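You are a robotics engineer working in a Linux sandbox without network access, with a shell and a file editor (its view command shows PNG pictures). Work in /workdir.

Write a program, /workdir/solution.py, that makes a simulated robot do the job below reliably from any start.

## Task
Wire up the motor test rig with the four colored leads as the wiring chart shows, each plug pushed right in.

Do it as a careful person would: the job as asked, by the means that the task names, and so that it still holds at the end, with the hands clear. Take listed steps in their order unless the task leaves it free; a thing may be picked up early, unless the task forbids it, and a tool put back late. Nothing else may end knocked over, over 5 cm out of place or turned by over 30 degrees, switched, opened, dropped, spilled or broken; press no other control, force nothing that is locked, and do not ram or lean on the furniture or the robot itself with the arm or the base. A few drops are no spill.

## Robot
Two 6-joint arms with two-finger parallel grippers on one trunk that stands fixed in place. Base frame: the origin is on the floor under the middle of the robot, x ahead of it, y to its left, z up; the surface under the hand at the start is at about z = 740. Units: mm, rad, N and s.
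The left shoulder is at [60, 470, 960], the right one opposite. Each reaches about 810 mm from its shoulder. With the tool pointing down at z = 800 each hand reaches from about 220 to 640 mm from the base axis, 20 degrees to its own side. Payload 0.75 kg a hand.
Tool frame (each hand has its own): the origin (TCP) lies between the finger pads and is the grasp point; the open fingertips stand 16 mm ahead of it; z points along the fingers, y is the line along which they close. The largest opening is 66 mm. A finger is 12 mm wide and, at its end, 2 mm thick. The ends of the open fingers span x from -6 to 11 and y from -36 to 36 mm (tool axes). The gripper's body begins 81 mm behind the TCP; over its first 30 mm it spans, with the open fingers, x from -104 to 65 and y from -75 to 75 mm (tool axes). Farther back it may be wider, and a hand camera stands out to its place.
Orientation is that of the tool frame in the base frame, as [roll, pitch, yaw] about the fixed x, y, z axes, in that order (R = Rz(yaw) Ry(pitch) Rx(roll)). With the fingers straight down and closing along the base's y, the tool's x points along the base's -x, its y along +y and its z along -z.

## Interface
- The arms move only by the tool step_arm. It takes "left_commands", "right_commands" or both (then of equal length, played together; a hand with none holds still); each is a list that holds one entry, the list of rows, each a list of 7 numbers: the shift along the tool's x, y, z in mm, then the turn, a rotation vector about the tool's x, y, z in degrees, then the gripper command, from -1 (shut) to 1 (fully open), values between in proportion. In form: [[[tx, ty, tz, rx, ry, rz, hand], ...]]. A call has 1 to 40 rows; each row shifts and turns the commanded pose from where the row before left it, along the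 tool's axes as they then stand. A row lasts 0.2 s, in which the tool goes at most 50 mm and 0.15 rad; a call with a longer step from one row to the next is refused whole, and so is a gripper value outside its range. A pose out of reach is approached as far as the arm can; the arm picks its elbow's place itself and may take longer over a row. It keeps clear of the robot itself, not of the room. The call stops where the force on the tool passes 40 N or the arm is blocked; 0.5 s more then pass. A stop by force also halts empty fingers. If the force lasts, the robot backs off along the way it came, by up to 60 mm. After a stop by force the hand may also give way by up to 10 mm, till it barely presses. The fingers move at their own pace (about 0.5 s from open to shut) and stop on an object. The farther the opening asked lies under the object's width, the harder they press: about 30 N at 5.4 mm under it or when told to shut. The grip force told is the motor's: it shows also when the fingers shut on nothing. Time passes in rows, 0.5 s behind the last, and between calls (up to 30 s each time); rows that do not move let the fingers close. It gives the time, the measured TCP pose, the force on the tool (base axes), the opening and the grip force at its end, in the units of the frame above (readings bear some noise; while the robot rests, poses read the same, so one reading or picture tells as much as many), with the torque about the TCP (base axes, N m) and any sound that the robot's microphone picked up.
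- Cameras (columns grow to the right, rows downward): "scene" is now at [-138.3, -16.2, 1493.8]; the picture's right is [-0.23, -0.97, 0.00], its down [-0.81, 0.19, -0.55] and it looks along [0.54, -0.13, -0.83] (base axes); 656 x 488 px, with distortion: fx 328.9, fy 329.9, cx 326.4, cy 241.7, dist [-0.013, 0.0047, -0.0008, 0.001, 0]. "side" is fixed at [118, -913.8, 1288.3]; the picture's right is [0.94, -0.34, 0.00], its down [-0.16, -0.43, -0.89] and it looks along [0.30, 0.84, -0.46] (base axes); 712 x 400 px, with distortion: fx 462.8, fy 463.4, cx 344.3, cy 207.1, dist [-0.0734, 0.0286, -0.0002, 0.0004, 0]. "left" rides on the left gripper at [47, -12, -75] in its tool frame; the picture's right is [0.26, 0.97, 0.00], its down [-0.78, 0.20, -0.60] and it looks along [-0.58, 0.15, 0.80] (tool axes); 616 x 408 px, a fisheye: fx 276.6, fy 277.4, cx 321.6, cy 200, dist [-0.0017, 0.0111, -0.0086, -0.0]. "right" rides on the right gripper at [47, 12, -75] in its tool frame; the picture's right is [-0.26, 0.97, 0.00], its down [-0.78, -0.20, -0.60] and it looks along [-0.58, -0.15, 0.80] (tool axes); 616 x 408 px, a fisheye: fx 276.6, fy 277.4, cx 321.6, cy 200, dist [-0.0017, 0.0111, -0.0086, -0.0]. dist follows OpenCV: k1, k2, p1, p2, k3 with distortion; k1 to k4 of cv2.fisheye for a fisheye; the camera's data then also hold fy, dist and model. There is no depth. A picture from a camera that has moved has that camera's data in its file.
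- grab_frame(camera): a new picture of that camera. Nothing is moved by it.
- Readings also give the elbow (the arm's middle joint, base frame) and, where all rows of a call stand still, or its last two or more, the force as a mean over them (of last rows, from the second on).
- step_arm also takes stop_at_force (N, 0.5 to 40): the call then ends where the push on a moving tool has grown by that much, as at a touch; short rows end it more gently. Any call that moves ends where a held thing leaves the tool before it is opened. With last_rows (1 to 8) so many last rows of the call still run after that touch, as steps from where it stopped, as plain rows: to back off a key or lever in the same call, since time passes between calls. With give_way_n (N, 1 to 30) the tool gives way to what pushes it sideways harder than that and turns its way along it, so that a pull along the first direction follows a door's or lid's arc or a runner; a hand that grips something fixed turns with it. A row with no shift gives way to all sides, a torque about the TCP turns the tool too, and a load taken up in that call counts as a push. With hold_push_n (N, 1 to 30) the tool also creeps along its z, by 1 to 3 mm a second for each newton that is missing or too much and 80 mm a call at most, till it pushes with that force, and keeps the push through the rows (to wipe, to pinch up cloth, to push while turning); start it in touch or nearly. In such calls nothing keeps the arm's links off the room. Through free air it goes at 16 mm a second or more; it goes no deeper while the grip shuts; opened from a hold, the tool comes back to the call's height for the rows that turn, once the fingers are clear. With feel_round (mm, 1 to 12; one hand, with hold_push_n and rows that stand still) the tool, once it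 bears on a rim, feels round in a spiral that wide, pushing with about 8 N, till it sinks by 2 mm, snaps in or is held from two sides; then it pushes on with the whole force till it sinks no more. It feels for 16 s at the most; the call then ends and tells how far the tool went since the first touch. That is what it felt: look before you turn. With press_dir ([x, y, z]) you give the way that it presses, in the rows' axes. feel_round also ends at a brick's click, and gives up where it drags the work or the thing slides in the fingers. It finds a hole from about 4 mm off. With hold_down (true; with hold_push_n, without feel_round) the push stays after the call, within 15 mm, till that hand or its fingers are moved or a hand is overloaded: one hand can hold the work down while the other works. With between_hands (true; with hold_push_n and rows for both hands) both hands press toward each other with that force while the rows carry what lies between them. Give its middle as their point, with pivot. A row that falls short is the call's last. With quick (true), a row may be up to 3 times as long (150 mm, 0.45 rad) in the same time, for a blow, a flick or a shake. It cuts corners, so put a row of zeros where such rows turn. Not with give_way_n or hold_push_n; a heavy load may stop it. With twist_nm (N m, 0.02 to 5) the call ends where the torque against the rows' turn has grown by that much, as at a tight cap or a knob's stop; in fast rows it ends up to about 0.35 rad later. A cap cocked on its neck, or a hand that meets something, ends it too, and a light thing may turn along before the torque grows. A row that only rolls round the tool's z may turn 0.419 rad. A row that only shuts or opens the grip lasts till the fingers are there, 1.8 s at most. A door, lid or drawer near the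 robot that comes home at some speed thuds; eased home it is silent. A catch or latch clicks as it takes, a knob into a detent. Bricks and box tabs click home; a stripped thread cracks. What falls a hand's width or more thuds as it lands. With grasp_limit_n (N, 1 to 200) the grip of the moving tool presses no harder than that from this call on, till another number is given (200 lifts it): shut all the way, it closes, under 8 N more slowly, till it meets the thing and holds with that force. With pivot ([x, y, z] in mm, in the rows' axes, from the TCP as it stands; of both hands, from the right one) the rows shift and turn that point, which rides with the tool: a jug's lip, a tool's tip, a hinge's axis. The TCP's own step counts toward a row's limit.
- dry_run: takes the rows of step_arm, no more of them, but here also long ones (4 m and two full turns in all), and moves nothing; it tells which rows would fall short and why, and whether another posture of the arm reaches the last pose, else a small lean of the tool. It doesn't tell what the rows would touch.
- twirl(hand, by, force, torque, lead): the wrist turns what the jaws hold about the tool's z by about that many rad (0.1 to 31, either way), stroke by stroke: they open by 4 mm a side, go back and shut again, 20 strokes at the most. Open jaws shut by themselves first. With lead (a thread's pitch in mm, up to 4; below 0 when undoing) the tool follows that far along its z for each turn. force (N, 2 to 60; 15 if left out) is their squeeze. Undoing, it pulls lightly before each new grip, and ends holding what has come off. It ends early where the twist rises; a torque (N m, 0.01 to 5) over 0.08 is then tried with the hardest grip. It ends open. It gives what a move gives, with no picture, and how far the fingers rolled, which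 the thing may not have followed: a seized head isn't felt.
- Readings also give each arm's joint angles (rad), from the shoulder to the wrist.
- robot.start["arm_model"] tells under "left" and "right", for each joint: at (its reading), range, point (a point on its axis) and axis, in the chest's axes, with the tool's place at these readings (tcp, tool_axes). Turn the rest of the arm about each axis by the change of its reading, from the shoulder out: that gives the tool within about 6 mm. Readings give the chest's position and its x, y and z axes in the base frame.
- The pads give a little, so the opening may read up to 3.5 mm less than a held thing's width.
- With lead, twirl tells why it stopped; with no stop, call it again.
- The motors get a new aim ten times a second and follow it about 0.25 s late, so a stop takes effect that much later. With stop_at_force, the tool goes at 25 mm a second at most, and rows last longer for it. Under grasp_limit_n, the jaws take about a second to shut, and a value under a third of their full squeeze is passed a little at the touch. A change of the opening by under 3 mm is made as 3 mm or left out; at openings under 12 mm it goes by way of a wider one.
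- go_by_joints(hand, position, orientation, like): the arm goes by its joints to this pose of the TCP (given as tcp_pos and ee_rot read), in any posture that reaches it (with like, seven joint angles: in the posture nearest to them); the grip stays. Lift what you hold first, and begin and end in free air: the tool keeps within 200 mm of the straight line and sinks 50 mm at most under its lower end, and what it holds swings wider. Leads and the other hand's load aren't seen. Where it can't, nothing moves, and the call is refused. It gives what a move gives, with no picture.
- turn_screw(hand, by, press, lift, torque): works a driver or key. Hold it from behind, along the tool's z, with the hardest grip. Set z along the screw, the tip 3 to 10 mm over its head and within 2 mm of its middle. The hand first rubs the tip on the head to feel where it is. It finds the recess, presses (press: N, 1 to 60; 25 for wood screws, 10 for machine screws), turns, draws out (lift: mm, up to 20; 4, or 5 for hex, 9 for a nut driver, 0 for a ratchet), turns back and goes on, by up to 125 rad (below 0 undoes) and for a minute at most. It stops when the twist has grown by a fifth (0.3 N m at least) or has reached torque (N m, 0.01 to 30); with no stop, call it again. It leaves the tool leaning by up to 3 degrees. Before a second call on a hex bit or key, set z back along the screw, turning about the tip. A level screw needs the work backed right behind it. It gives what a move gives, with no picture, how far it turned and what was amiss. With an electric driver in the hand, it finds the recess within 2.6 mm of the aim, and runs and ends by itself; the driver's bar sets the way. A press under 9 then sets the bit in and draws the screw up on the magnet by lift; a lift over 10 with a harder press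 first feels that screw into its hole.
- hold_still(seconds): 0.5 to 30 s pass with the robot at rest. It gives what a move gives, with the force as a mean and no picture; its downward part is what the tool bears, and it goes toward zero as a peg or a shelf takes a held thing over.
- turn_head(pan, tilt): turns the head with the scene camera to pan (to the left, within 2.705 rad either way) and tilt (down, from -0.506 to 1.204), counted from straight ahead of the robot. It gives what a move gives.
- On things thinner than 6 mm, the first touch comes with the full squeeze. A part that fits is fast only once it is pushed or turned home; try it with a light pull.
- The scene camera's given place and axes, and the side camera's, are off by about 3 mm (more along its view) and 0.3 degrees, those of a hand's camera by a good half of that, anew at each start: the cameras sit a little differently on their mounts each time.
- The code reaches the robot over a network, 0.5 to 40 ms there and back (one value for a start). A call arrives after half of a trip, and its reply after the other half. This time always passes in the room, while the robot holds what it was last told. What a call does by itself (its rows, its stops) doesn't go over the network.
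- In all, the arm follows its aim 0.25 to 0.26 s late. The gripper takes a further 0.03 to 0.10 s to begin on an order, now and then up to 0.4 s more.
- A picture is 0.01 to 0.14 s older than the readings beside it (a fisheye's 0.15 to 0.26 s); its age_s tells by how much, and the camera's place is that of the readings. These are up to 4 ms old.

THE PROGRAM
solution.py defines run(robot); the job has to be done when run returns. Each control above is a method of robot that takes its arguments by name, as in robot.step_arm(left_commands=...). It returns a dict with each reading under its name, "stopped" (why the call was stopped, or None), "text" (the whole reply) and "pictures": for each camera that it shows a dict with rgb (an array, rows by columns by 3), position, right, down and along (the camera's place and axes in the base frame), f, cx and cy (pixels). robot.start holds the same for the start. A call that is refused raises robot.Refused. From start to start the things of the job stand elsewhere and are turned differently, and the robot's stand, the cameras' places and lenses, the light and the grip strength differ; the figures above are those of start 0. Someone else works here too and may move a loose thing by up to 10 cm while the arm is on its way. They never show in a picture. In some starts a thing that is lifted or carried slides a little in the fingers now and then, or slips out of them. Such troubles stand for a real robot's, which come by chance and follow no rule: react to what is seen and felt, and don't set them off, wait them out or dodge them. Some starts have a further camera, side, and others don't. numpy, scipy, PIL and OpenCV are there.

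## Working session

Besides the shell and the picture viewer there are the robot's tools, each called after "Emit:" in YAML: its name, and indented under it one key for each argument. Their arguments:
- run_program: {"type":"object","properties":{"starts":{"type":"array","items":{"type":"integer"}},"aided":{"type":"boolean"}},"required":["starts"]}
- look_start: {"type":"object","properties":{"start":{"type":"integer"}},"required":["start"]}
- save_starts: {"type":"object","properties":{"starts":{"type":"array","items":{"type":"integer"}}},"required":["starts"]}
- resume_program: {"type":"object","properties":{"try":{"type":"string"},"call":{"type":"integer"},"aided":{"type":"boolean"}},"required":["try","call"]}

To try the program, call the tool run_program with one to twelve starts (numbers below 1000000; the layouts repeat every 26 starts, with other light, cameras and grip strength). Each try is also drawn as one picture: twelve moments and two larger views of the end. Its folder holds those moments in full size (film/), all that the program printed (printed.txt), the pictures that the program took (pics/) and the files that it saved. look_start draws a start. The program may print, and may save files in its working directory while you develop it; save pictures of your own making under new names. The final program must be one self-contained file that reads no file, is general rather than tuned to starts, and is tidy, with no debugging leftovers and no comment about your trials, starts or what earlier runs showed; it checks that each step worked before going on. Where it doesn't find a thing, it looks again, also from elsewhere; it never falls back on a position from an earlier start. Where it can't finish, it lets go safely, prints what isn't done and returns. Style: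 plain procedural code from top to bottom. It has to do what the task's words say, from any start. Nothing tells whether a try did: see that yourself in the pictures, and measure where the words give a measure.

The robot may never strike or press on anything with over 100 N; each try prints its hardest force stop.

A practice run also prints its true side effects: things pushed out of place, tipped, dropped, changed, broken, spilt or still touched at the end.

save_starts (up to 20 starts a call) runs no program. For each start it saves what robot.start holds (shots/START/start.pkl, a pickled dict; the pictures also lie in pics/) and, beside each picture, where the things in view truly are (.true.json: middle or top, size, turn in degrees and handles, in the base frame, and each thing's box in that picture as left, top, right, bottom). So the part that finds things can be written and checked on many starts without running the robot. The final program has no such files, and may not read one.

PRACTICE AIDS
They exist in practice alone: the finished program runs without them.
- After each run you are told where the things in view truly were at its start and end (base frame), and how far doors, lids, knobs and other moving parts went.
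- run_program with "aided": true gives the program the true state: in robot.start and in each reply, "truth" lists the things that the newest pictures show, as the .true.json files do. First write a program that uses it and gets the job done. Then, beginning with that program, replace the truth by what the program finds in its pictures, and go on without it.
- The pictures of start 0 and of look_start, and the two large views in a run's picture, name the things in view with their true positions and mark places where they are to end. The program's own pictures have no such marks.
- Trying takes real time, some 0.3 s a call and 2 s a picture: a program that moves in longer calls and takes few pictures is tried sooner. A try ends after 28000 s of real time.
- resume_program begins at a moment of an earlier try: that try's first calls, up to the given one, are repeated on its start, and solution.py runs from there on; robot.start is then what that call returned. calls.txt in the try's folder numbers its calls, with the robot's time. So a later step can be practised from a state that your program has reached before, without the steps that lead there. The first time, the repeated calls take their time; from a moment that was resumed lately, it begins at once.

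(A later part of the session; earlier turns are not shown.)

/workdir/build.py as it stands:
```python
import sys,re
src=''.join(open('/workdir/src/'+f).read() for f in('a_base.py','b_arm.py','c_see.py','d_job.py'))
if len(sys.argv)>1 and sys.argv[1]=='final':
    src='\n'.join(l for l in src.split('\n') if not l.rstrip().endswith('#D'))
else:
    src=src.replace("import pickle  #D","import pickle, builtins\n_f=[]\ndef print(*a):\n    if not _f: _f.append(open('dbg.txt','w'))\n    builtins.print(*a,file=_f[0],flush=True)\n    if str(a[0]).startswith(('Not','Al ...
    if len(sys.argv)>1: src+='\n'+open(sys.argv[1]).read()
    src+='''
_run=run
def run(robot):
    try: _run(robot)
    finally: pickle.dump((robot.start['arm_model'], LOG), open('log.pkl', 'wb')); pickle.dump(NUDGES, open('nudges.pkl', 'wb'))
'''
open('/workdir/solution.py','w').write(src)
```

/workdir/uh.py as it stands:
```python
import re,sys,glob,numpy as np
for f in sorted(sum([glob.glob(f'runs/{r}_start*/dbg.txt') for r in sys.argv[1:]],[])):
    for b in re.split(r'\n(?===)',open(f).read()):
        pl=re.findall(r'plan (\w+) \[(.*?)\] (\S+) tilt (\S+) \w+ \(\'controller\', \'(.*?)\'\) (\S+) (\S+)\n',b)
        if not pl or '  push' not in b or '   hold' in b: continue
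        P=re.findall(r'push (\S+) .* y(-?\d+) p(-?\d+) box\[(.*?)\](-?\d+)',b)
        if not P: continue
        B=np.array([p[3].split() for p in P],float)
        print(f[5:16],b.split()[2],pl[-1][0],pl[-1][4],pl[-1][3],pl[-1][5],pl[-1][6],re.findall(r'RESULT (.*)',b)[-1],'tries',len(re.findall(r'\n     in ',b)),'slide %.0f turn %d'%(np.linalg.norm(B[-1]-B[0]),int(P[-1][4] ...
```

Emit:
run_program:
  starts: [236,237,239,242,243,244,245,247,248,250,251,254]
  aided: true

```text
start 236: the program ran to its end; ended at 1006 s after 746 calls; force stops 0; side effects: none; picture: runs/050_start236/film.png
truly, at the start (base frame, mm): red lead middle [267.0, 127.0, 743.0]; red plug middle [383.0, 112.0, 745.0], turned -120.0 degrees; red plug middle [338.0, 34.0, 745.0], turned -120.0 degrees; black lead middle [359.0, -348.0, 743.0]; black plug middle [429.0, -253.0, 745.0], turned -59.0 degrees; black plug middle [476.0, -331.0, 745.0], turned -59.0 degrees; yellow lead middle [304.0, 310.0, 743.0]; yellow plug middle [420.0, 297.0, 745.0], turned -119.0 degrees; yellow plug middle [377.0, 218.0, 745.0], turned -119.0 degrees; blue lead middle [314.0, -152.0, 743.0]; blue plug middle [401.0, -73.0, 745.0], turned -70.0 degrees; blue plug middle [431.0, -157.0, 745.0], turned -70.0 degrees; motor stand middle [568.0, -216.0, 806.0], turned -103.0 degrees; speed controller middle [532.0, -7.0, 789.0], turned -91.0 degrees; bench supply middle [569.0, 204.0, 796.0], turned -67.0 degrees; red thumb nut middle [434.0, -608.0, 837.0], turned -90.0 degrees
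truly, at the end (base frame, mm): red lead middle [386.0, 126.0, 760.0]; red plug middle [511.0, 159.0, 780.0], turned -69.0 degrees; red plug middle [457.0, 66.0, 780.0], turned -91.0 degrees; black lead middle [377.0, 112.0, 763.0]; black plug middle [495.0, 200.0, 780.0], turned -68.0 degrees; black plug middle [456.0, 22.0, 780.0], turned -91.0 degrees; yellow lead middle [374.0, -128.0, 766.0]; yellow plug middle [489.0, -219.0, 780.0], turned 76.0 degrees; yellow plug middle [455.0, -34.0, 780.0], turned 89.0 degrees; blue lead middle [373.0, -127.0, 761.0]; blue plug middle [454.0, -78.0, 780.0], turned -91.0 degrees; blue plug middle [499.0, -176.0, 780.0], turned -103.0 degrees; rover controller middle [289.0, 503.0, 749.0], turned -98.0 degrees; distance sensor middle [418.0, 475.0, 763.0], turned -90.0 degrees; red thumb nut middle [434.0, -608.0, 837.0], turned -90.0 degrees; lithium cell middle [424.0, 532.0, 755.0], turned -90.0 degrees
truly, parts that move: motor pinion turns from 0 (shut) to 360 (open) degrees: 0 at the start, 0 to 0 on the way, 0 at the end
All eight plugs are home.

start 237: the program ran to its end; ended at 940 s after 684 calls; force stops 0; side effects: none; picture: runs/050_start237/film.png
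truly, at the start (base frame, mm): red lead middle [324.0, 43.0, 744.0]; red plug middle [431.0, 90.0, 745.0], turned -89.0 degrees; red plug middle [433.0, 0.0, 745.0], turned -89.0 degrees; black lead middle [260.0, -199.0, 743.0]; black plug middle [376.0, -218.0, 745.0], turned -122.0 degrees; black plug middle [328.0, -295.0, 745.0], turned -122.0 degrees; yellow lead middle [316.0, 277.0, 743.0]; yellow plug middle [432.0, 259.0, 745.0], turned -122.0 degrees; yellow plug middle [385.0, 182.0, 745.0], turned -122.0 degrees; blue lead middle [309.0, 14.0, 743.0]; blue plug middle [422.0, 50.0, 745.0], turned -91.0 degrees; blue plug middle [412.0, -39.0, 745.0], turned -97.0 degrees; motor stand middle [544.0, -236.0, 806.0], turned -116.0 degrees; speed controller middle [563.0, 3.0, 789.0], turned -89.0 degrees; bench supply middle [569.0, 198.0, 796.0], turned -85.0 degrees; distance sensor middle [418.0, 475.0, 763.0], turned -90.0 degrees
truly, at the end (base frame, mm): red lead middle [387.0, 123.0, 761.0]; red plug middle [500.0, 169.0, 780.0], turned -85.0 degrees; red plug middle [484.0, 75.0, 780.0], turned -90.0 degrees; black lead middle [391.0, 121.0, 764.0]; black plug middle [496.0, 212.0, 780.0], turned -84.0 degrees; black plug middle [486.0, 30.0, 780.0], turned -89.0 degrees; yellow lead middle [379.0, -109.0, 765.0]; yellow plug middle [465.0, -221.0, 780.0], turned 63.0 degrees; yellow plug middle [487.0, -25.0, 780.0], turned 91.0 degrees; blue lead middle [383.0, -110.0, 763.0]; blue plug middle [487.0, -69.0, 780.0], turned -90.0 degrees; blue plug middle [485.0, -182.0, 780.0], turned -116.0 degrees; rover controller middle [289.0, 503.0, 749.0], turned -98.0 degrees; distance sensor middle [418.0, 475.0, 763.0], turned -90.0 degrees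; lithium cell middle [424.0, 532.0, 755.0], turned -90.0 degrees; gear motor middle [288.0, 598.0, 751.0], turned -175.0 degrees
truly, parts that move: motor pinion turns from 0 (shut) to 360 (open) degrees: 0 at the start, 0 to 0 on the way, 0 at the end
All eight plugs are home.

start 239: the program ran to its end; ended at 984 s after 705 calls; force stops 0; side effects: none; picture: runs/050_start239/film.png
truly, at the start (base frame, mm): red lead middle [250.0, 49.0, 743.0]; red plug middle [356.0, 100.0, 745.0], turned -87.0 degrees; red plug middle [361.0, 10.0, 745.0], turned -87.0 degrees; black lead middle [267.0, -264.0, 743.0]; black plug middle [335.0, -169.0, 745.0], turned -59.0 degrees; black plug middle [383.0, -245.0, 745.0], turned -58.0 degrees; yellow lead middle [257.0, 212.0, 743.0]; yellow plug middle [357.0, 274.0, 745.0], turned -81.0 degrees; yellow plug middle [371.0, 185.0, 745.0], turned -81.0 degrees; blue lead middle [295.0, -176.0, 744.0]; blue plug middle [379.0, -94.0, 745.0], turned -68.0 degrees; blue plug middle [412.0, -178.0, 745.0], turned -68.0 degrees; bench supply middle [530.0, 197.0, 796.0], turned -95.0 degrees; speed controller middle [525.0, -15.0, 789.0], turned -97.0 degrees; motor stand middle [557.0, -219.0, 806.0], turned -104.0 degrees
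truly, at the end (base frame, mm): red lead middle [353.0, 133.0, 765.0]; red plug middle [458.0, 179.0, 780.0], turned -94.0 degrees; red plug middle [457.0, 64.0, 780.0], turned -91.0 degrees; black lead middle [361.0, 132.0, 770.0]; black plug middle [460.0, 223.0, 780.0], turned -94.0 degrees; black plug middle [453.0, 20.0, 780.0], turned -96.0 degrees; yellow lead middle [368.0, -129.0, 762.0]; yellow plug middle [480.0, -224.0, 780.0], turned 76.0 degrees; yellow plug middle [447.0, -36.0, 780.0], turned 84.0 degrees; blue lead middle [363.0, -118.0, 766.0]; blue plug middle [442.0, -80.0, 780.0], turned -96.0 degrees; blue plug middle [491.0, -181.0, 780.0], turned -104.0 degrees; rover controller middle [289.0, 503.0, 749.0], turned -98.0 degrees; distance sensor middle [418.0, 475.0, 763.0], turned -90.0 degrees; red thumb nut middle [434.0, -608.0, 837.0], turned -90.0 degrees; lithium cell middle [424.0, 532.0, 755.0], turned -90.0 degrees
truly, parts that move: motor pinion turns from 0 (shut) to 360 (open) degrees: 0 at the start, 0 to 0 on the way, 0 at the end
All eight plugs are home.

start 242: the program ran to its end; ended at 929 s after 689 calls; force stops 0; side effects: none; picture: runs/050_start242/film.png
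truly, at the start (base frame, mm): red lead middle [295.0, 116.0, 743.0]; red plug middle [403.0, 162.0, 745.0], turned -90.0 degrees; red plug middle [403.0, 72.0, 745.0], turned -90.0 degrees; black lead middle [245.0, -268.0, 743.0]; black plug middle [340.0, -199.0, 745.0], turned -76.0 degrees; black plug middle [361.0, -287.0, 745.0], turned -76.0 degrees; yellow lead middle [270.0, 314.0, 743.0]; yellow plug middle [387.0, 307.0, 745.0], turned -116.0 degrees; yellow plug middle [348.0, 226.0, 745.0], turned -116.0 degrees; blue lead middle [314.0, 7.0, 743.0]; blue plug middle [431.0, 0.0, 745.0], turned -116.0 degrees; blue plug middle [392.0, -81.0, 745.0], turned -116.0 degrees; motor stand middle [518.0, -183.0, 806.0], turned -89.0 degrees; speed controller middle [548.0, 13.0, 789.0], turned -89.0 degrees; bench supply middle [549.0, 206.0, 796.0], turned -87.0 degrees
truly, at the end (base frame, mm): red lead middle [369.0, 133.0, 760.0]; red plug middle [478.0, 184.0, 780.0], turned -89.0 degrees; red plug middle [470.0, 84.0, 780.0], turned -89.0 degrees; black lead middle [378.0, 142.0, 765.0]; black plug middle [478.0, 228.0, 780.0], turned -88.0 degrees; black plug middle [471.0, 40.0, 780.0], turned 10.0 degrees; yellow lead middle [361.0, -111.0, 770.0]; yellow plug middle [473.0, -16.0, 780.0], turned -98.0 degrees; yellow plug middle [443.0, -208.0, 780.0], turned -89.0 degrees; blue lead middle [354.0, -111.0, 763.0]; blue plug middle [473.0, -60.0, 780.0], turned -89.0 degrees; blue plug middle [441.0, -165.0, 780.0], turned -88.0 degrees; rover controller middle [289.0, 503.0, 749.0], turned -98.0 degrees; distance sensor middle [418.0, 475.0, 763.0], turned -90.0 degrees; red thumb nut middle [434.0, -608.0, 837.0], turned -90.0 degrees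; lithium cell middle [424.0, 532.0, 755.0], turned -90.0 degrees
truly, parts that move: motor pinion turns from 0 (shut) to 360 (open) degrees: 0 at the start, 0 to 0 on the way, 0 at the end
All eight plugs are home.

start 243: the program ran to its end; ended at 1509 s after 1106 calls; force stops 0; side effects: none; picture: runs/050_start243/film.png
truly, at the start (base frame, mm): red lead middle [248.0, 163.0, 743.0]; red plug middle [365.0, 148.0, 745.0], turned -120.0 degrees; red plug middle [320.0, 70.0, 745.0], turned -120.0 degrees; black lead middle [244.0, -226.0, 743.0]; black plug middle [340.0, -159.0, 745.0], turned -78.0 degrees; black plug middle [359.0, -247.0, 745.0], turned -78.0 degrees; yellow lead middle [241.0, 303.0, 743.0]; yellow plug middle [358.0, 296.0, 745.0], turned -116.0 degrees; yellow plug middle [319.0, 215.0, 745.0], turned -116.0 degrees; blue lead middle [253.0, -15.0, 743.0]; blue plug middle [370.0, -30.0, 745.0], turned -120.0 degrees; blue plug middle [325.0, -108.0, 745.0], turned -120.0 degrees; bench supply middle [515.0, 250.0, 796.0], turned -97.0 degrees; speed controller middle [514.0, 52.0, 789.0], turned -93.0 degrees; motor stand middle [516.0, -170.0, 806.0], turned -104.0 degrees; distance sensor middle [368.0, 525.0, 763.0], turned -90.0 degrees
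truly, at the end (base frame, mm): red lead middle [352.0, 128.0, 762.0]; red plug middle [443.0, 217.0, 780.0], turned -88.0 degrees; red plug middle [442.0, 126.0, 780.0], turned -92.0 degrees; black lead middle [341.0, 178.0, 765.0]; black plug middle [442.0, 261.0, 780.0], turned -88.0 degrees; black plug middle [440.0, 83.0, 780.0], turned -92.0 degrees; yellow lead middle [343.0, -66.0, 762.0]; yellow plug middle [437.0, -174.0, 780.0], turned 76.0 degrees; yellow plug middle [438.0, 26.0, 780.0], turned 88.0 degrees; blue lead middle [350.0, -107.0, 774.0]; blue plug middle [437.0, -18.0, 780.0], turned -92.0 degrees; blue plug middle [448.0, -131.0, 780.0], turned -104.0 degrees; red thumb nut middle [384.0, -558.0, 837.0], turned -90.0 degrees; distance sensor middle [368.0, 525.0, 763.0], turned -90.0 degrees; rover controller middle [239.0, 553.0, 749.0], turned -98.0 degrees; motor pinion middle [384.0, -588.0, 781.0], turned to 0.0 degrees (shut 0.0, open 360.0)
truly, parts that move: motor pinion turns from 0 (shut) to 360 (open) degrees: 0 at the start, 0 to 0 on the way, 0 at the end
All eight plugs are home.

start 244: the program ran to its end; ended at 918 s after 676 calls; force stops 0; side effects: none; picture: runs/050_start244/film.png
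truly, at the start (base frame, mm): red lead middle [263.0, 84.0, 743.0]; red plug middle [359.0, 153.0, 745.0], turned -77.0 degrees; red plug middle [379.0, 65.0, 745.0], turned -77.0 degrees; black lead middle [340.0, -237.0, 743.0]; black plug middle [448.0, -191.0, 745.0], turned -89.0 degrees; black plug middle [449.0, -281.0, 745.0], turned -89.0 degrees; yellow lead middle [276.0, 278.0, 743.0]; yellow plug middle [392.0, 293.0, 745.0], turned -105.0 degrees; yellow plug middle [369.0, 206.0, 745.0], turned -105.0 degrees; blue lead middle [275.0, -94.0, 743.0]; blue plug middle [356.0, -9.0, 745.0], turned -66.0 degrees; blue plug middle [392.0, -91.0, 745.0], turned -66.0 degrees; speed controller middle [555.0, 38.0, 789.0], turned -91.0 degrees; motor stand middle [576.0, -158.0, 806.0], turned -92.0 degrees; bench supply middle [544.0, 238.0, 796.0], turned -90.0 degrees
truly, at the end (base frame, mm): red lead middle [371.0, 169.0, 767.0]; red plug middle [471.0, 216.0, 780.0], turned -90.0 degrees; red plug middle [481.0, 112.0, 780.0], turned -91.0 degrees; black lead middle [380.0, 169.0, 763.0]; black plug middle [473.0, 260.0, 780.0], turned -90.0 degrees; black plug middle [480.0, 68.0, 780.0], turned -87.0 degrees; yellow lead middle [392.0, -88.0, 765.0]; yellow plug middle [497.0, -178.0, 780.0], turned 88.0 degrees; yellow plug middle [478.0, 12.0, 780.0], turned -65.0 degrees; blue lead middle [384.0, -85.0, 760.0]; blue plug middle [476.0, -32.0, 780.0], turned -91.0 degrees; blue plug middle [500.0, -134.0, 780.0], turned -92.0 degrees; red thumb nut middle [434.0, -558.0, 837.0], turned -90.0 degrees; distance sensor middle [418.0, 525.0, 763.0], turned -90.0 degrees; rover controller middle [289.0, 553.0, 749.0], turned -98.0 degrees; motor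 pinion middle [434.0, -588.0, 781.0], turned to 0.0 degrees (shut 0.0, open 360.0)
truly, parts that move: motor pinion turns from 0 (shut) to 360 (open) degrees: 0 at the start, 0 to 0 on the way, 0 at the end
All eight plugs are home.

start 245: the program ran to its end; ended at 962 s after 720 calls; force stops 0; side effects: none; picture: runs/050_start245/film.png
truly, at the start (base frame, mm): red lead middle [310.0, 31.0, 744.0]; red plug middle [408.0, 101.0, 745.0], turned -77.0 degrees; red plug middle [422.0, 14.0, 745.0], turned -75.0 degrees; black lead middle [264.0, -278.0, 743.0]; black plug middle [363.0, -215.0, 745.0], turned -80.0 degrees; black plug middle [378.0, -304.0, 745.0], turned -80.0 degrees; yellow lead middle [322.0, 274.0, 743.0]; yellow plug middle [433.0, 314.0, 745.0], turned -93.0 degrees; yellow plug middle [429.0, 225.0, 745.0], turned -93.0 degrees; blue lead middle [304.0, -58.0, 744.0]; blue plug middle [422.0, -51.0, 745.0], turned -107.0 degrees; blue plug middle [391.0, -135.0, 745.0], turned -110.0 degrees; bench supply middle [562.0, 202.0, 796.0], turned -80.0 degrees; speed controller middle [565.0, -5.0, 789.0], turned -91.0 degrees; motor stand middle [559.0, -222.0, 806.0], turned -108.0 degrees
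truly, at the end (base frame, mm): red lead middle [387.0, 114.0, 761.0]; red plug middle [495.0, 169.0, 780.0], turned -81.0 degrees; red plug middle [490.0, 69.0, 780.0], turned -91.0 degrees; black lead middle [389.0, 116.0, 766.0]; black plug middle [489.0, 25.0, 780.0], turned 88.0 degrees; black plug middle [488.0, 212.0, 780.0], turned 99.0 degrees; yellow lead middle [387.0, -124.0, 766.0]; yellow plug middle [488.0, -31.0, 780.0], turned -172.0 degrees; yellow plug middle [480.0, -225.0, 780.0], turned -106.0 degrees; blue lead middle [388.0, -105.0, 759.0]; blue plug middle [486.0, -75.0, 780.0], turned -91.0 degrees; blue plug middle [491.0, -182.0, 780.0], turned -106.0 degrees; rover controller middle [289.0, 503.0, 749.0], turned -98.0 degrees; distance sensor middle [418.0, 475.0, 763.0], turned -90.0 degrees; red thumb nut middle [434.0, -608.0, 837.0], turned -90.0 degrees; lithium cell middle [424.0, 532.0, 755.0], turned -90.0 degrees
truly, parts that move: motor pinion turns from 0 (shut) to 360 (open) degrees: 0 at the start, 0 to 0 on the way, 0 at the end
All eight plugs are home.

start 247: the program ran to its end; ended at 1043 s after 774 calls; force stops 0; side effects: none; picture: runs/050_start247/film.png
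truly, at the start (base frame, mm): red lead middle [242.0, -18.0, 744.0]; red plug middle [329.0, 53.0, 745.0], turned -70.0 degrees; red plug middle [359.0, -12.0, 745.0], turned -67.0 degrees; black lead middle [262.0, -164.0, 743.0]; black plug middle [370.0, -119.0, 745.0], turned -90.0 degrees; black plug middle [370.0, -209.0, 745.0], turned -90.0 degrees; yellow lead middle [293.0, 205.0, 743.0]; yellow plug middle [403.0, 247.0, 745.0], turned -92.0 degrees; yellow plug middle [400.0, 157.0, 745.0], turned -92.0 degrees; blue lead middle [278.0, -24.0, 743.0]; blue plug middle [394.0, 8.0, 745.0], turned -97.0 degrees; blue plug middle [376.0, -85.0, 745.0], turned -96.0 degrees; bench supply middle [526.0, 162.0, 796.0], turned -85.0 degrees; speed controller middle [536.0, -42.0, 789.0], turned -83.0 degrees; motor stand middle [548.0, -251.0, 806.0], turned -108.0 degrees; distance sensor middle [418.0, 425.0, 763.0], turned -90.0 degrees
truly, at the end (base frame, mm): red lead middle [351.0, 69.0, 760.0]; red plug middle [457.0, 134.0, 780.0], turned -85.0 degrees; red plug middle [452.0, 21.0, 780.0], turned -83.0 degrees; black lead middle [360.0, 74.0, 765.0]; black plug middle [453.0, 178.0, 780.0], turned -85.0 degrees; black plug middle [457.0, -23.0, 780.0], turned -84.0 degrees; yellow lead middle [365.0, -159.0, 763.0]; yellow plug middle [468.0, -248.0, 780.0], turned 72.0 degrees; yellow plug middle [464.0, -78.0, 780.0], turned 97.0 degrees; blue lead middle [372.0, -173.0, 761.0]; blue plug middle [469.0, -122.0, 780.0], turned -83.0 degrees; blue plug middle [482.0, -206.0, 780.0], turned -108.0 degrees; rover controller middle [289.0, 453.0, 749.0], turned -98.0 degrees; distance sensor middle [418.0, 425.0, 763.0], turned -90.0 degrees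; gear motor middle [288.0, 548.0, 751.0], turned -175.0 degrees; lithium cell middle [424.0, 482.0, 755.0], turned -90.0 degrees
truly, parts that move: motor pinion turns from 0 (shut) to 360 (open) degrees: 0 at the start, 0 to 0 on the way, 0 at the end
All eight plugs are home.

start 248: the program ran to its end; ended at 940 s after 678 calls; force stops 0; side effects: none; picture: runs/050_start248/film.png
truly, at the start (base frame, mm): red lead middle [309.0, 55.0, 743.0]; red plug middle [420.0, 93.0, 745.0], turned -94.0 degrees; red plug middle [414.0, 3.0, 745.0], turned -94.0 degrees; black lead middle [383.0, -300.0, 743.0]; black plug middle [478.0, -231.0, 745.0], turned -77.0 degrees; black plug middle [499.0, -319.0, 745.0], turned -77.0 degrees; yellow lead middle [315.0, 192.0, 743.0]; yellow plug middle [418.0, 249.0, 745.0], turned -84.0 degrees; yellow plug middle [428.0, 160.0, 745.0], turned -84.0 degrees; blue lead middle [303.0, -108.0, 743.0]; blue plug middle [396.0, -37.0, 745.0], turned -75.0 degrees; blue plug middle [419.0, -124.0, 745.0], turned -75.0 degrees; speed controller middle [572.0, 2.0, 789.0], turned -89.0 degrees; motor stand middle [598.0, -197.0, 806.0], turned -90.0 degrees; bench supply middle [601.0, 195.0, 796.0], turned -101.0 degrees; distance sensor middle [468.0, 475.0, 763.0], turned -90.0 degrees
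truly, at the end (base frame, mm): red lead middle [410.0, 150.0, 759.0]; red plug middle [527.0, 194.0, 780.0], turned -104.0 degrees; red plug middle [494.0, 72.0, 780.0], turned -89.0 degrees; black lead middle [428.0, 148.0, 767.0]; black plug middle [495.0, 28.0, 780.0], turned 91.0 degrees; black plug middle [539.0, 236.0, 780.0], turned 76.0 degrees; yellow lead middle [415.0, -136.0, 766.0]; yellow plug middle [521.0, -220.0, 780.0], turned 90.0 degrees; yellow plug middle [496.0, -28.0, 780.0], turned 93.0 degrees; blue lead middle [404.0, -126.0, 759.0]; blue plug middle [496.0, -72.0, 780.0], turned -89.0 degrees; blue plug middle [521.0, -176.0, 780.0], turned -90.0 degrees; rover controller middle [339.0, 503.0, 749.0], turned -98.0 degrees; distance sensor middle [468.0, 475.0, 763.0], turned -90.0 degrees; gear motor middle [338.0, 598.0, 751.0], turned -175.0 degrees; lithium cell middle [474.0, 532.0, 755.0], turned -90.0 degrees
All eight plugs are home.

start 250: the program ran to its end; ended at 912 s after 657 calls; force stops 0; side effects: none; picture: runs/050_start250/film.png
truly, at the start (base frame, mm): red lead middle [352.0, 105.0, 743.0]; red plug middle [469.0, 120.0, 745.0], turned -105.0 degrees; red plug middle [445.0, 33.0, 745.0], turned -105.0 degrees; black lead middle [318.0, -153.0, 743.0]; black plug middle [407.0, -77.0, 745.0], turned -72.0 degrees; black plug middle [435.0, -162.0, 745.0], turned -72.0 degrees; yellow lead middle [314.0, 225.0, 743.0]; yellow plug middle [396.0, 309.0, 745.0], turned -67.0 degrees; yellow plug middle [431.0, 226.0, 745.0], turned -67.0 degrees; blue lead middle [340.0, -92.0, 744.0]; blue plug middle [442.0, -34.0, 745.0], turned -83.0 degrees; blue plug middle [453.0, -124.0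, 745.0], turned -83.0 degrees; bench supply middle [606.0, 221.0, 796.0], turned -79.0 degrees; speed controller middle [588.0, -3.0, 789.0], turned -92.0 degrees
truly, at the end (base frame, mm): red lead middle [423.0, 134.0, 760.0]; red plug middle [540.0, 187.0, 780.0], turned -79.0 degrees; red plug middle [515.0, 81.0, 780.0], turned -97.0 degrees; black lead middle [424.0, 144.0, 765.0]; black plug middle [531.0, 231.0, 780.0], turned -79.0 degrees; black plug middle [510.0, 38.0, 780.0], turned -99.0 degrees; yellow lead middle [426.0, -116.0, 762.0]; yellow plug middle [536.0, -220.0, 780.0], turned 72.0 degrees; yellow plug middle [503.0, -18.0, 780.0], turned 84.0 degrees; blue lead middle [423.0, -95.0, 772.0]; blue plug middle [498.0, -62.0, 780.0], turned -97.0 degrees; blue plug middle [550.0, -178.0, 780.0], turned -108.0 degrees; rover controller middle [339.0, 503.0, 749.0], turned -98.0 degrees; distance sensor middle [468.0, 475.0, 763.0], turned -90.0 degrees; gear motor middle [338.0, 598.0, 751.0], turned -175.0 degrees; red thumb nut middle [484.0, -608.0, 837.0], turned -90.0 degrees
truly, parts that move: motor pinion turns from 0 (shut) to 360 (open) degrees: 0 at the start, 0 to 0 on the way, 0 at the end
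All eight plugs are home.

start 251: the program ran to its end; ended at 980 s after 724 calls; force stops 0; side effects: none; picture: runs/050_start251/film.png
truly, at the start (base frame, mm): red lead middle [309.0, 68.0, 743.0]; red plug middle [427.0, 63.0, 745.0], turned -115.0 degrees; red plug middle [388.0, -19.0, 745.0], turned -115.0 degrees; black lead middle [313.0, -182.0, 744.0]; black plug middle [427.0, -118.0, 745.0], turned -75.0 degrees; black plug middle [412.0, -221.0, 745.0], turned -81.0 degrees; yellow lead middle [281.0, 186.0, 743.0]; yellow plug middle [365.0, 268.0, 745.0], turned -68.0 degrees; yellow plug middle [399.0, 185.0, 745.0], turned -68.0 degrees; blue lead middle [346.0, -102.0, 743.0]; blue plug middle [460.0, -86.0, 745.0], turned -102.0 degrees; blue plug middle [441.0, -174.0, 745.0], turned -106.0 degrees; motor stand middle [557.0, -250.0, 806.0], turned -91.0 degrees; bench supply middle [566.0, 141.0, 796.0], turned -88.0 degrees; speed controller middle [577.0, -57.0, 789.0], turned -89.0 degrees; distance sensor middle [418.0, 425.0, 763.0], turned -90.0 degrees
truly, at the end (base frame, mm): red lead middle [392.0, 66.0, 761.0]; red plug middle [495.0, 118.0, 780.0], turned -89.0 degrees; red plug middle [499.0, 14.0, 780.0], turned -89.0 degrees; black lead middle [399.0, 64.0, 768.0]; black plug middle [500.0, -30.0, 780.0], turned 90.0 degrees; black plug middle [495.0, 162.0, 780.0], turned 91.0 degrees; yellow lead middle [393.0, -182.0, 767.0]; yellow plug middle [500.0, -87.0, 780.0], turned -70.0 degrees; yellow plug middle [480.0, -271.0, 780.0], turned -91.0 degrees; blue lead middle [390.0, -159.0, 761.0]; blue plug middle [501.0, -130.0, 780.0], turned -89.0 degrees; blue plug middle [480.0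, -227.0, 780.0], turned -91.0 degrees; rover controller middle [289.0, 453.0, 749.0], turned -98.0 degrees; distance sensor middle [418.0, 425.0, 763.0], turned -90.0 degrees; gear motor middle [288.0, 548.0, 751.0], turned -175.0 degrees; lithium cell middle [424.0, 482.0, 755.0], turned -90.0 degrees
truly, parts that move: motor pinion turns from 0 (shut) to 360 (open) degrees: 0 at the start, 0 to 0 on the way, 0 at the end
All eight plugs are home.

start 254: the program ran to its end; ended at 906 s after 661 calls; force stops 0; side effects: none; picture: runs/050_start254/film.png
truly, at the start (base frame, mm): red lead middle [247.0, 17.0, 744.0]; red plug middle [364.0, 12.0, 745.0], turned -116.0 degrees; red plug middle [326.0, -70.0, 746.0], turned -115.0 degrees; black lead middle [252.0, -218.0, 743.0]; black plug middle [368.0, -200.0, 745.0], turned -104.0 degrees; black plug middle [347.0, -287.0, 745.0], turned -104.0 degrees; yellow lead middle [301.0, 191.0, 743.0]; yellow plug middle [403.0, 248.0, 745.0], turned -83.0 degrees; yellow plug middle [414.0, 159.0, 745.0], turned -83.0 degrees; blue lead middle [285.0, -77.0, 743.0]; blue plug middle [401.0, -54.0, 745.0], turned -101.0 degrees; blue plug middle [383.0, -142.0, 745.0], turned -101.0 degrees; speed controller middle [552.0, 8.0, 789.0], turned -91.0 degrees; bench supply middle [562.0, 214.0, 796.0], turned -84.0 degrees; motor stand middle [555.0, -201.0, 806.0], turned -89.0 degrees; distance sensor middle [418.0, 475.0, 763.0], turned -90.0 degrees
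truly, at the end (base frame, mm): red lead middle [381.0, 132.0, 766.0]; red plug middle [493.0, 189.0, 780.0], turned -86.0 degrees; red plug middle [476.0, 82.0, 780.0], turned -86.0 degrees; black lead middle [384.0, 133.0, 777.0]; black plug middle [475.0, 38.0, 780.0], turned 89.0 degrees; black plug middle [490.0, 233.0, 780.0], turned 154.0 degrees; yellow lead middle [385.0, -129.0, 769.0]; yellow plug middle [481.0, -232.0, 780.0], turned 94.0 degrees; yellow plug middle [475.0, -18.0, 780.0], turned 89.0 degrees; blue lead middle [375.0, -131.0, 760.0]; blue plug middle [474.0, -62.0, 780.0], turned -91.0 degrees; blue plug middle [479.0, -188.0, 780.0], turned -86.0 degrees; rover controller middle [289.0, 503.0, 749.0], turned -98.0 degrees; distance sensor middle [418.0, 475.0, 763.0], turned -90.0 degrees; lithium cell middle [424.0, 532.0, 755.0], turned -90.0 degrees; gear motor middle [288.0, 598.0, 751.0], turned -175.0 degrees
truly, parts that move: motor pinion turns from 0 (shut) to 360 (open) degrees: 0 at the start, 0 to 0 on the way, 0 at the end
All eight plugs are home.
```

```bash
cd /workdir; grep -n "^==\|RESULT\|!\|askew\|^ box \|in the way" runs/050_start243/dbg.txt | cut -c1-170 | grep -v "snap"; grep -c askew runs/050*/dbg.txt | grep -v ":0"; python uh.py 050
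```

```text
3: box supply [453.6 259.4 740. ] -7 0.9
4: box controller [446.5  57.7 740. ] -3 0.94
5: box motor [ 449.7 -150.8  740. ] -13 1.0
7:== blue 6 [(array([366., -26.]), -30, 1.15), (array([ 320., -104.]), -30, 1.15)]
30:RESULT in OUT B
31:== blue 119 [(array([ 322., -110.]), -30, 1.15)]
55:RESULT in M1
56: box motor [ 451.4 -151.   740. ] -14 0.96
57:== red 205 [(array([314.,  74.]), -30, 1.16), (array([360., 152.]), -30, 1.15)]
64:RESULT relay
66:== red 246 [(array([314.,  74.]), -30, 1.16), (array([388., 242.]), 20, 1.15)]
89:RESULT in +
90:== red 330 [(array([324.,  78.]), -60, 1.14)]
131:RESULT doubt IN+
132: box controller [454.1  68.6 740. ] -8 0.82
133:== inspect ('controller', 'IN+') 494
161:RESULT in IN+
162:== yellow 610 [(array([312., 220.]), -20, 1.16), (array([354., 300.]), -20, 1.14)]
167:   in the way {'red': 51}
168:RESULT not taken
169:== yellow 628 [(array([312., 220.]), -20, 1.15), (array([354., 300.]), -20, 1.14)]
176:RESULT relay
178:== yellow 671 [(array([316., 216.]), 30, 1.16), (array([288., -30.]), -40, 1.09)]
183:   in the way {'blue': 47}
184:RESULT not taken
185:== yellow 688 [(array([316., 216.]), 30, 1.16), (array([288., -30.]), -40, 1.09)]
190:   in the way {'blue': 53}
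191:RESULT not taken
192:== yellow 704 [(array([316., 216.]), 30, 1.17), (array([288., -30.]), -40, 1.1)]
197:   in the way {'red': 7}
200:RESULT relay
201: box supply [450.8 239.4 740. ] 3 0.81
202: box controller [449.2  56.4 740. ] -2 0.84
203:== yellow 742 [(array([370.,  58.]), 0, 1.15), (array([288., -30.]), -30, 1.06)]
208:   in the way {'red': 1}
228:RESULT in OUT A
229:== yellow 862 [(array([278., -32.]), -60, 1.12)]
234:   in the way {'blue': 25}
235:RESULT not taken
236:== yellow 878 [(array([278., -32.]), -60, 1.12)]
241:   in the way {'blue': 23}
242:RESULT not taken
243:== black 894 [(array([ 354., -244.]), 10, 1.23), (array([ 336., -156.]), 10, 1.16)]
250:RESULT relay
252:== black 939 [(array([ 296., -110.]), -40, 1.12), (array([310.,  32.]), -30, 1.08)]
277:RESULT in -
278:== black 1028 [(array([236.,  90.]), -120, 1.2)]
283:   in the way {'yellow': 34}
284:RESULT not taken
285:== yellow 1050 [(array([272., -34.]), -80, 1.07)]
290:   in the way {'blue': 26}
291:RESULT not taken
292:== black 1066 [(array([238.,  90.]), -110, 1.19)]
297:   in the way {'yellow': 41}
298:RESULT not taken
299:== yellow 1086 [(array([272., -34.]), -80, 1.07)]
304:   in the way {'blue': 28}
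305:RESULT not taken
306:== black 1102 [(array([236.,  90.]), -120, 1.18)]
313:RESULT tug True
314:== black 1138 [(array([278., 192.]), -90, 0.82)]
339:RESULT in IN-
340:== yellow 1246 [(array([272., -34.]), -80, 1.07)]
345:   in the way {'blue': 32}
346:RESULT not taken
347:== yellow 1262 [(array([272., -34.]), -80, 1.07)]
352:   in the way {'blue': 28}
353:RESULT not taken
354:== yellow 1279 [(array([272., -34.]), -80, 1.09)]
361:RESULT tug True
362:== yellow 1313 [(array([290.,  -8.]), -70, 1.11)]
369:RESULT relay
371:== yellow 1357 [(array([ 350., -150.]), 120, 0.7)]
378:RESULT tug True
379:== yellow 1392 [(array([ 362., -118.]), -50, 0.86)]
384:   in the way {'blue': 55}
404:RESULT in M2
405: box motor [ 451.4 -151.4  740. ] -14 0.91
406:== final 1471
050_start24 797 left IN- 0.45 0 4.6 in IN- tries 1 slide 1 turn 0 p ['5'] max 11
```

```bash
cd /workdir && sed -n 90,161p runs/050_start243/dbg.txt | cut -c1-200; sed -n 192,202p runs/050_start243/dbg.txt | cut -c1-200; cat sv.py | head -30
```

```text
== red 330 [(array([324.,  78.]), -60, 1.14)]
 plan left [324.   78.  745.5] -60 tilt 0.35 False ('controller', 'IN+') 0 2.7
   table red ['[326.9  75.7 741.2] -61 m3.02 s0.98 r0.0 p0.00', '[327.1  75.8 741.4] -60 m2.91 s1.00 r0.6 p0.02', '[324.8  78.4 748.4] -61 m2.75 s0.89 r0.0 p0.26']
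   table red ['[327.7  74.9 742.1] -61 m3.13 s0.98 r0.0 p-0.01', '[329.2  73.4 739.9] -61 m2.81 s0.80 r0.6 p0.02', '[329.4  72.2 742. ] -61 m2.75 s0.78 r0.0 p0.25']
   table red ['[327.2  75.6 743.1] -61 m3.10 s0.93 r0.0 p-0.01', '[329.8  72.4 740.8] -61 m2.84 s0.80 r0.6 p0.03', '[329.9  71.1 741.9] -60 m2.74 s0.75 r0.0 p0.26']
   down [0.3 0.9 1.4] -2.0 [-3.2  5.6 11.3] 2.1
   grip 9.7 32.9 [ 0.4  0.1 -0.8] [-3.4  5.1  2.1]
   box IN+ [ 2.5  1.2 -0.9] [-0.4 -0.9  3. ] 0.93
   socket moved [ 4.2 -0.2 -1. ] 1.0 tip [-32.    0.   27.1] 0.92 at [-74.6 -13.    0. ]
   socket moved [-1.6  0.1  1.5] 1.0 tip [-32.3  -0.1  27.2] 0.91 at [-19.5  -5.2  -1.9]
   socket moved [-0.   0.1  0.1] 1.0 tip [-32.6  -0.1  27.2] 0.91 at [-6.8  0.1 -0.5]
     in [0. 0.] [-1.8 -0.8 -0. ] 0.7:-0 1.6:-1 2.7:-1 4.6:-2 5.3:-4 6.2:-5 [ 6.2  0.1 -0.9] T [ 6.1 -0.  -0.5] y1 p1 box[514  52]-3
     push 5 [ 5.7  0.4 -0.7] [-7.3  4.8 -1. ] T [ 5.1 -0.6 -0.5] y0 p1 box[514  52]-3
     push 7 [ 6.5  1.2 -0.2] [-8.3  4.1 -1.1] T [6.1 0.4 0.5] y0 p1 box[514  52]-3
     push 7 [ 7.1  1.6 -0.3] [-8.6  3.6 -1.6] T [7.1 0.5 0.5] y0 p1 box[514  52]-3
     push 9 [8.1 2.2 0.1] [-9.3  2.5 -2.5] T [ 5.8 -0.5  0.5] y1 p1 box[515  53]-4
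     push 9 [11.9  4.2  0.9] [-7.3  3.7 -2.4] T [ 7.5 -0.3  0. ] y2 p0 box[516  54]-5
   down [-0.1  0.4 -2. ] -4.0 [-7.2 -6.   4.6] 1.6
   hold 2.0 67 [ 0.7  0.6 -2.1] [ 1.1 -1.4 27.6] 0.75
     push 7 [15.8  4.4  0.4] [-9.4  4.9 -0.7] T [10.6 -1.  -0.5] y2 p-1 box[516  54]-5
     push 7 [15.9  4.4  0.6] [-9.6  4.4 -0.3] T [10.5 -0.  -0.5] y2 p-1 box[516  54]-5
     push 9 [16.3  4.3  0.6] [-13.2   5.1   0. ] T [11.5  0.  -0.5] y2 p-1 box[516  54]-5
     push 11 [16.8  4.4  0.5] [-13.4   4.4  -0.6] T [11.5  0.  -0.5] y2 p-1 box[516  54]-5
     push 13 [17.7  4.9  0.3] [-14.5   2.9  -3.1] T [12.5 -0.4 -0.5] y1 p-1 box[516  54]-5
     push 15 [18.4  4.8  0.2] [-16.7   4.4  -0.9] T [13.5 -0.3  0. ] y1 p0 box[516  54]-5
     push 17 [20.5  6.1  0.4] [-17.    4.6  -1.9] T [14.5 -0.2  0. ] y1 p0 box[517  55]-5
     push 17 [22.7  7.3  0.5] [-20.7   6.3  -0.5] T [14.   1.  -0.5] y2 p-1 box[518  55]-6
     push 17 [23.1  7.4  0.4] [-20.7   5.7   0.6] T [14.   1.  -0.5] y2 p-1 box[518  55]-6
     push 19 [26.4  9.9  0.8] [-16.9   5.6  -2. ] T [13.6  0.7 -0.5] y2 p-1 box[520  56]-7
     push 19 [28.1  9.7  0.6] [-23.7   8.5   2. ] T [15.6  0.9 -0.5] y2 p-1 box[520  56]-7
     push 19 [31.1 11.8  0.4] [-20.    5.7  -2.1] T [16.4 -0.2 -0.5] y2 p-1 box[521  57]-8
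     push -5 [30.7 11.6  0.4] [0.5 6.1 0.7] T [16.4 -0.2  0. ] y2 p0 box[521  57]-8
     push -7 [30.4 11.7  0.5] [-1.9  9.2  5.9] T [15.4 -0.3  0. ] y2 p0 box[521  57]-8
     push -9 [30.1 11.6  0.5] [3.3 7.9 2.4] T [15.4 -0.3  0. ] y2 p0 box[521  57]-8
     push -9 [29.9 11.8  0.5] [6.3 7.3 1.4] T [15.4 -0.3  0. ] y2 p0 box[521  57]-8
     push -11 [29.6 11.6  0.6] [3.5 8.9 3.6] T [15.4 -0.3  0. ] y2 p0 box[521  57]-8
     push -11 [29.2 11.4  0.6] [4.6 7.4 1.6] T [15.4 -0.3  0. ] y2 p0 box[521  57]-8
     push -11 [28.8 11.4  0.6] [4.9 7.9 2.5] T [15.4 -0.3  0. ] y2 p0 box[521  57]-8
     push -13 [28.7 11.4  0.4] [5.9 9.2 3.4] T [15.4 -0.3  0. ] y2 p0 box[521  57]-8
   box IN+ [14.8 12.7 -0.7] [-0.5  2.5 -1.9] 0.77
   check IN+ gap 3.3 1.0
RESULT doubt IN+
 box controller [454.1  68.6 740. ] -8 0.82
== inspect ('controller', 'IN+') 494
   box IN+ [2.8 0.6 0.8] [-0.6  2.2  3.1] 0.89
   check IN+ gap 3.1 1.0
   again 0.98
     push -5 [14.6 -0.   2.4] [-1.4  5.4  2.7] T [15.3 -0.4  0. ] y0 p0 box[520  57]-8
     push -7 [13.8 -0.2  2.4] [-0.9  4.7  4.1] T [14.3 -0.5  0. ] y0 p0 box[520  57]-8
     push -9 [ 9.8 -0.2  2.2] [-4.1  8.4  7.2] T [10.3 -0.6  0. ] y1 p0 box[520  57]-8
     push -9 [ 3.8 -0.5  0.8] [-5.3  8.9  6.5] T [ 4.2 -0.4  0. ] y1 p2 box[520  57]-8
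   path left -0.06 -0.07 85 0.15
   box IN+ [ 3.1  0.9 -0.8] [-1.2  2.4  2.8] 0.87
   socket moved [-1.2 -0.7  4. ] 1.0 tip [-26.5  -1.3  28.8] 0.71 at [-72.8 -13.4  -6.4]
   socket moved [-2.1  0.2 -2.4] 1.0 tip [-26.5  -1.3  28.4] 0.72 at [-19.1  -3.6   3.6]
   socket moved [-0.5 -0.1 -0.7] 0.99 tip [-26.5  -1.4  28.4] 0.76 at [-7.6 -0.1  0.2]
     in [0. 0.] [-4.5 -0.4  0.1] -0.1:-4 1.1:-7 [ 1.1 -1.6 -0.4] T [ 5.   0.7 -0.4] y1 p3 box[520  57]-8
     push 5 [ 1.5 -1.4 -0.1] [-6.9  3.3 -1.9] T [ 5.   0.2 -0.4] y0 p3 box[520  57]-8
     push 7 [ 2.4 -1.3 -0. ] [-9.7  5.4 -0.1] T [6.  0.3 0.6] y0 p3 box[520  57]-8
     push 7 [ 6.3 -1.3  1.4] [-4.6  3.3 -2. ] T [10.2 -0.1  0.5] y0 p1 box[520  57]-8
   down [ 2.   1.5 -2.1] -9.0 [2.7 1.6 8.9] 2.2
   hold 2.3 57 [ 1.3  1.7 -2.2] [ 5.5  4.5 25.5] 0.75
     push 7 [ 9.  -1.7  1.8] [-12.5   6.8   1.7] T [12.3 -0.8 -0.5] y0 p-1 box[520  57]-8
     push 7 [ 9.7 -1.9  1.3] [-12.4   5.7   4.2] T [13.3 -0.2  0. ] y1 p0 box[520  57]-8
     push 9 [10.  -2.1  1.3] [-15.5   6.8   1.3] T [13.3 -0.2  0. ] y1 p0 box[520  57]-8
     push 11 [10.2 -2.2  1.7] [-14.    4.    0.5] T [13.3 -0.2  0. ] y1 p0 box[520  57]-8
     push 13 [10.8 -2.   1.3] [-17.8   5.7   2.7] T [14.3 -0.   0. ] y1 p0 box[520  57]-8
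   ! left 594 ['heard: snap']
     push 15 [14.8 -1.5  2.2] [-13.7   3.8  -2.1] T [18.2  0.  -0.5] y0 p-1 box[520  57]-8
   box IN+ [1.9 0.7 0.9] [-0.5  2.   3.7] 0.84
   check IN+ gap 0.4 1.0
RESULT in IN+
== yellow 704 [(array([316., 216.]), 30, 1.17), (array([288., -30.]), -40, 1.1)]
 plan left [316.  216.  745.5] 30 tilt 0.25 False ('motor', 'M2') (array([338. ,  48. , 745.5]), 60) 6.9
   table yellow ['[316.6 215.2 748.4] 38 m3.00 s1.00 r0.0 p0.00', '[314.8 213.9 754.3] 38 m2.82 s1.00 r0.0 p0.24', '[321.4 218.5 739.3] 37 m2.76 s0.89 r-0.6 p0.03']
   table yellow ['[317.9 215.3 746.5] 38 m3.14 s1.00 r0.0 p0.00', '[317.  214.8 747.9] 39 m2.97 s0.96 r0.6 p0.02', '[318.3 215.5 749. ] 39 m2.85 s0.89 r0.0 p0.27']
   table yellow ['[318.1 215.3 745.8] 38 m3.10 s1.00 r0.0 p-0.00', '[316.5 213.4 750.4] 39 m2.92 s1.00 r0.0 p0.19', '[319.9 217.5 744.9] 39 m2.60 s0.67 r0.6 p0.25']
   in the way {'red': 7}
   down [ 0.7 -0.3 -0.7] -2.0 [ 1.1 -1.5  7.4] 2.5
   grip 9.7 33.1 [ 0.2 -1.3 -0.1] [-3.   3.3  2.5]
RESULT relay
 box supply [450.8 239.4 740. ] 3 0.81
 box controller [449.2  56.4 740. ] -2 0.84
"survey crops: python sv.py RUN S [first last]"
from lv import *
L=load(f'{sys.argv[1]}_start{sys.argv[2]}'); ims=[]
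S=[(i,e) for i,e in enumerate(L) if e['tag'][0]=='survey']
if len(sys.argv)>3: S=[x for x in S if float(sys.argv[3])<=x[1]['reply']['t']<=float(sys.argv[4])]
y0=None
for i,e in S[:16]:
    v=view_of(e)
    if y0 is None: y0=box_from_above(v,'controller')[0][1]
    places,col,seen=top_view(v,np.arange(660,130,-1.6),np.arange(y0+390,y0-390,-1.6),745.5)
    im=np.ascontiguousarray(np.clip(col*min(2.2,190/np.percentile(col,85)),0,255).astype(np.uint8)); cv2.putText(im,f"{i} t{e['reply']['t']:.0f}",(3,14),0,.5,(255,255,0),1); ims.append(im)
mont(ims,'/workdir/v/a.png',4)
```

```bash
cd /workdir; ls; diff -r src src_050 && echo same; python build.py final; wc -l solution.py; grep -n '#D' solution.py | head; grep -n 'dbg\|truth\|imwrite\|open(' solution.py | head -20
```

```text
__pycache__
aim.py
aim2.pkl
aim2.py
all0.py
at.py
build.py
bx.py
cam0.py
ch.py
ch2.py
cm.py
cross0.py
crowd.py
dbg.py
e1.py
e2.py
ed.py
exp
fails.py
frfit.py
gate.py
ge.py
gp.py
gz.py
h_backup.py
hd.py
heldstat.py
hold_study.py
hq.py
hs2.pkl
hs2.py
hs3.pkl
hs3.py
hs4.py
hw.py
ins.py
kin0.py
ld.py
lib0.py
lv.py
mont.py
mot.py
mounts.pkl
mp.py
ms.py
ms2.py
nd.py
nt.py
nv.py
pairs.pkl
pick.py
pick2.py
pics
plan_test.py
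po.py
pt.py
rl.py
rt.py
runs
sh.py
shots
slide.py
slide2.py
solution.py
src
src_028
src_030
src_031
src_032
src_035
src_036pre
src_038
src_040
src_041
src_042
src_047
src_048
src_050
st.py
start0
strained.py
sv.py
tail.py
tg.py
tk.py
trap.py
uh.py
v
vis.py
wb.npy
wb.py
wb1.py
wb2.py
wb3.py
wb4.py
wb5.py
same
1813 solution.py
```

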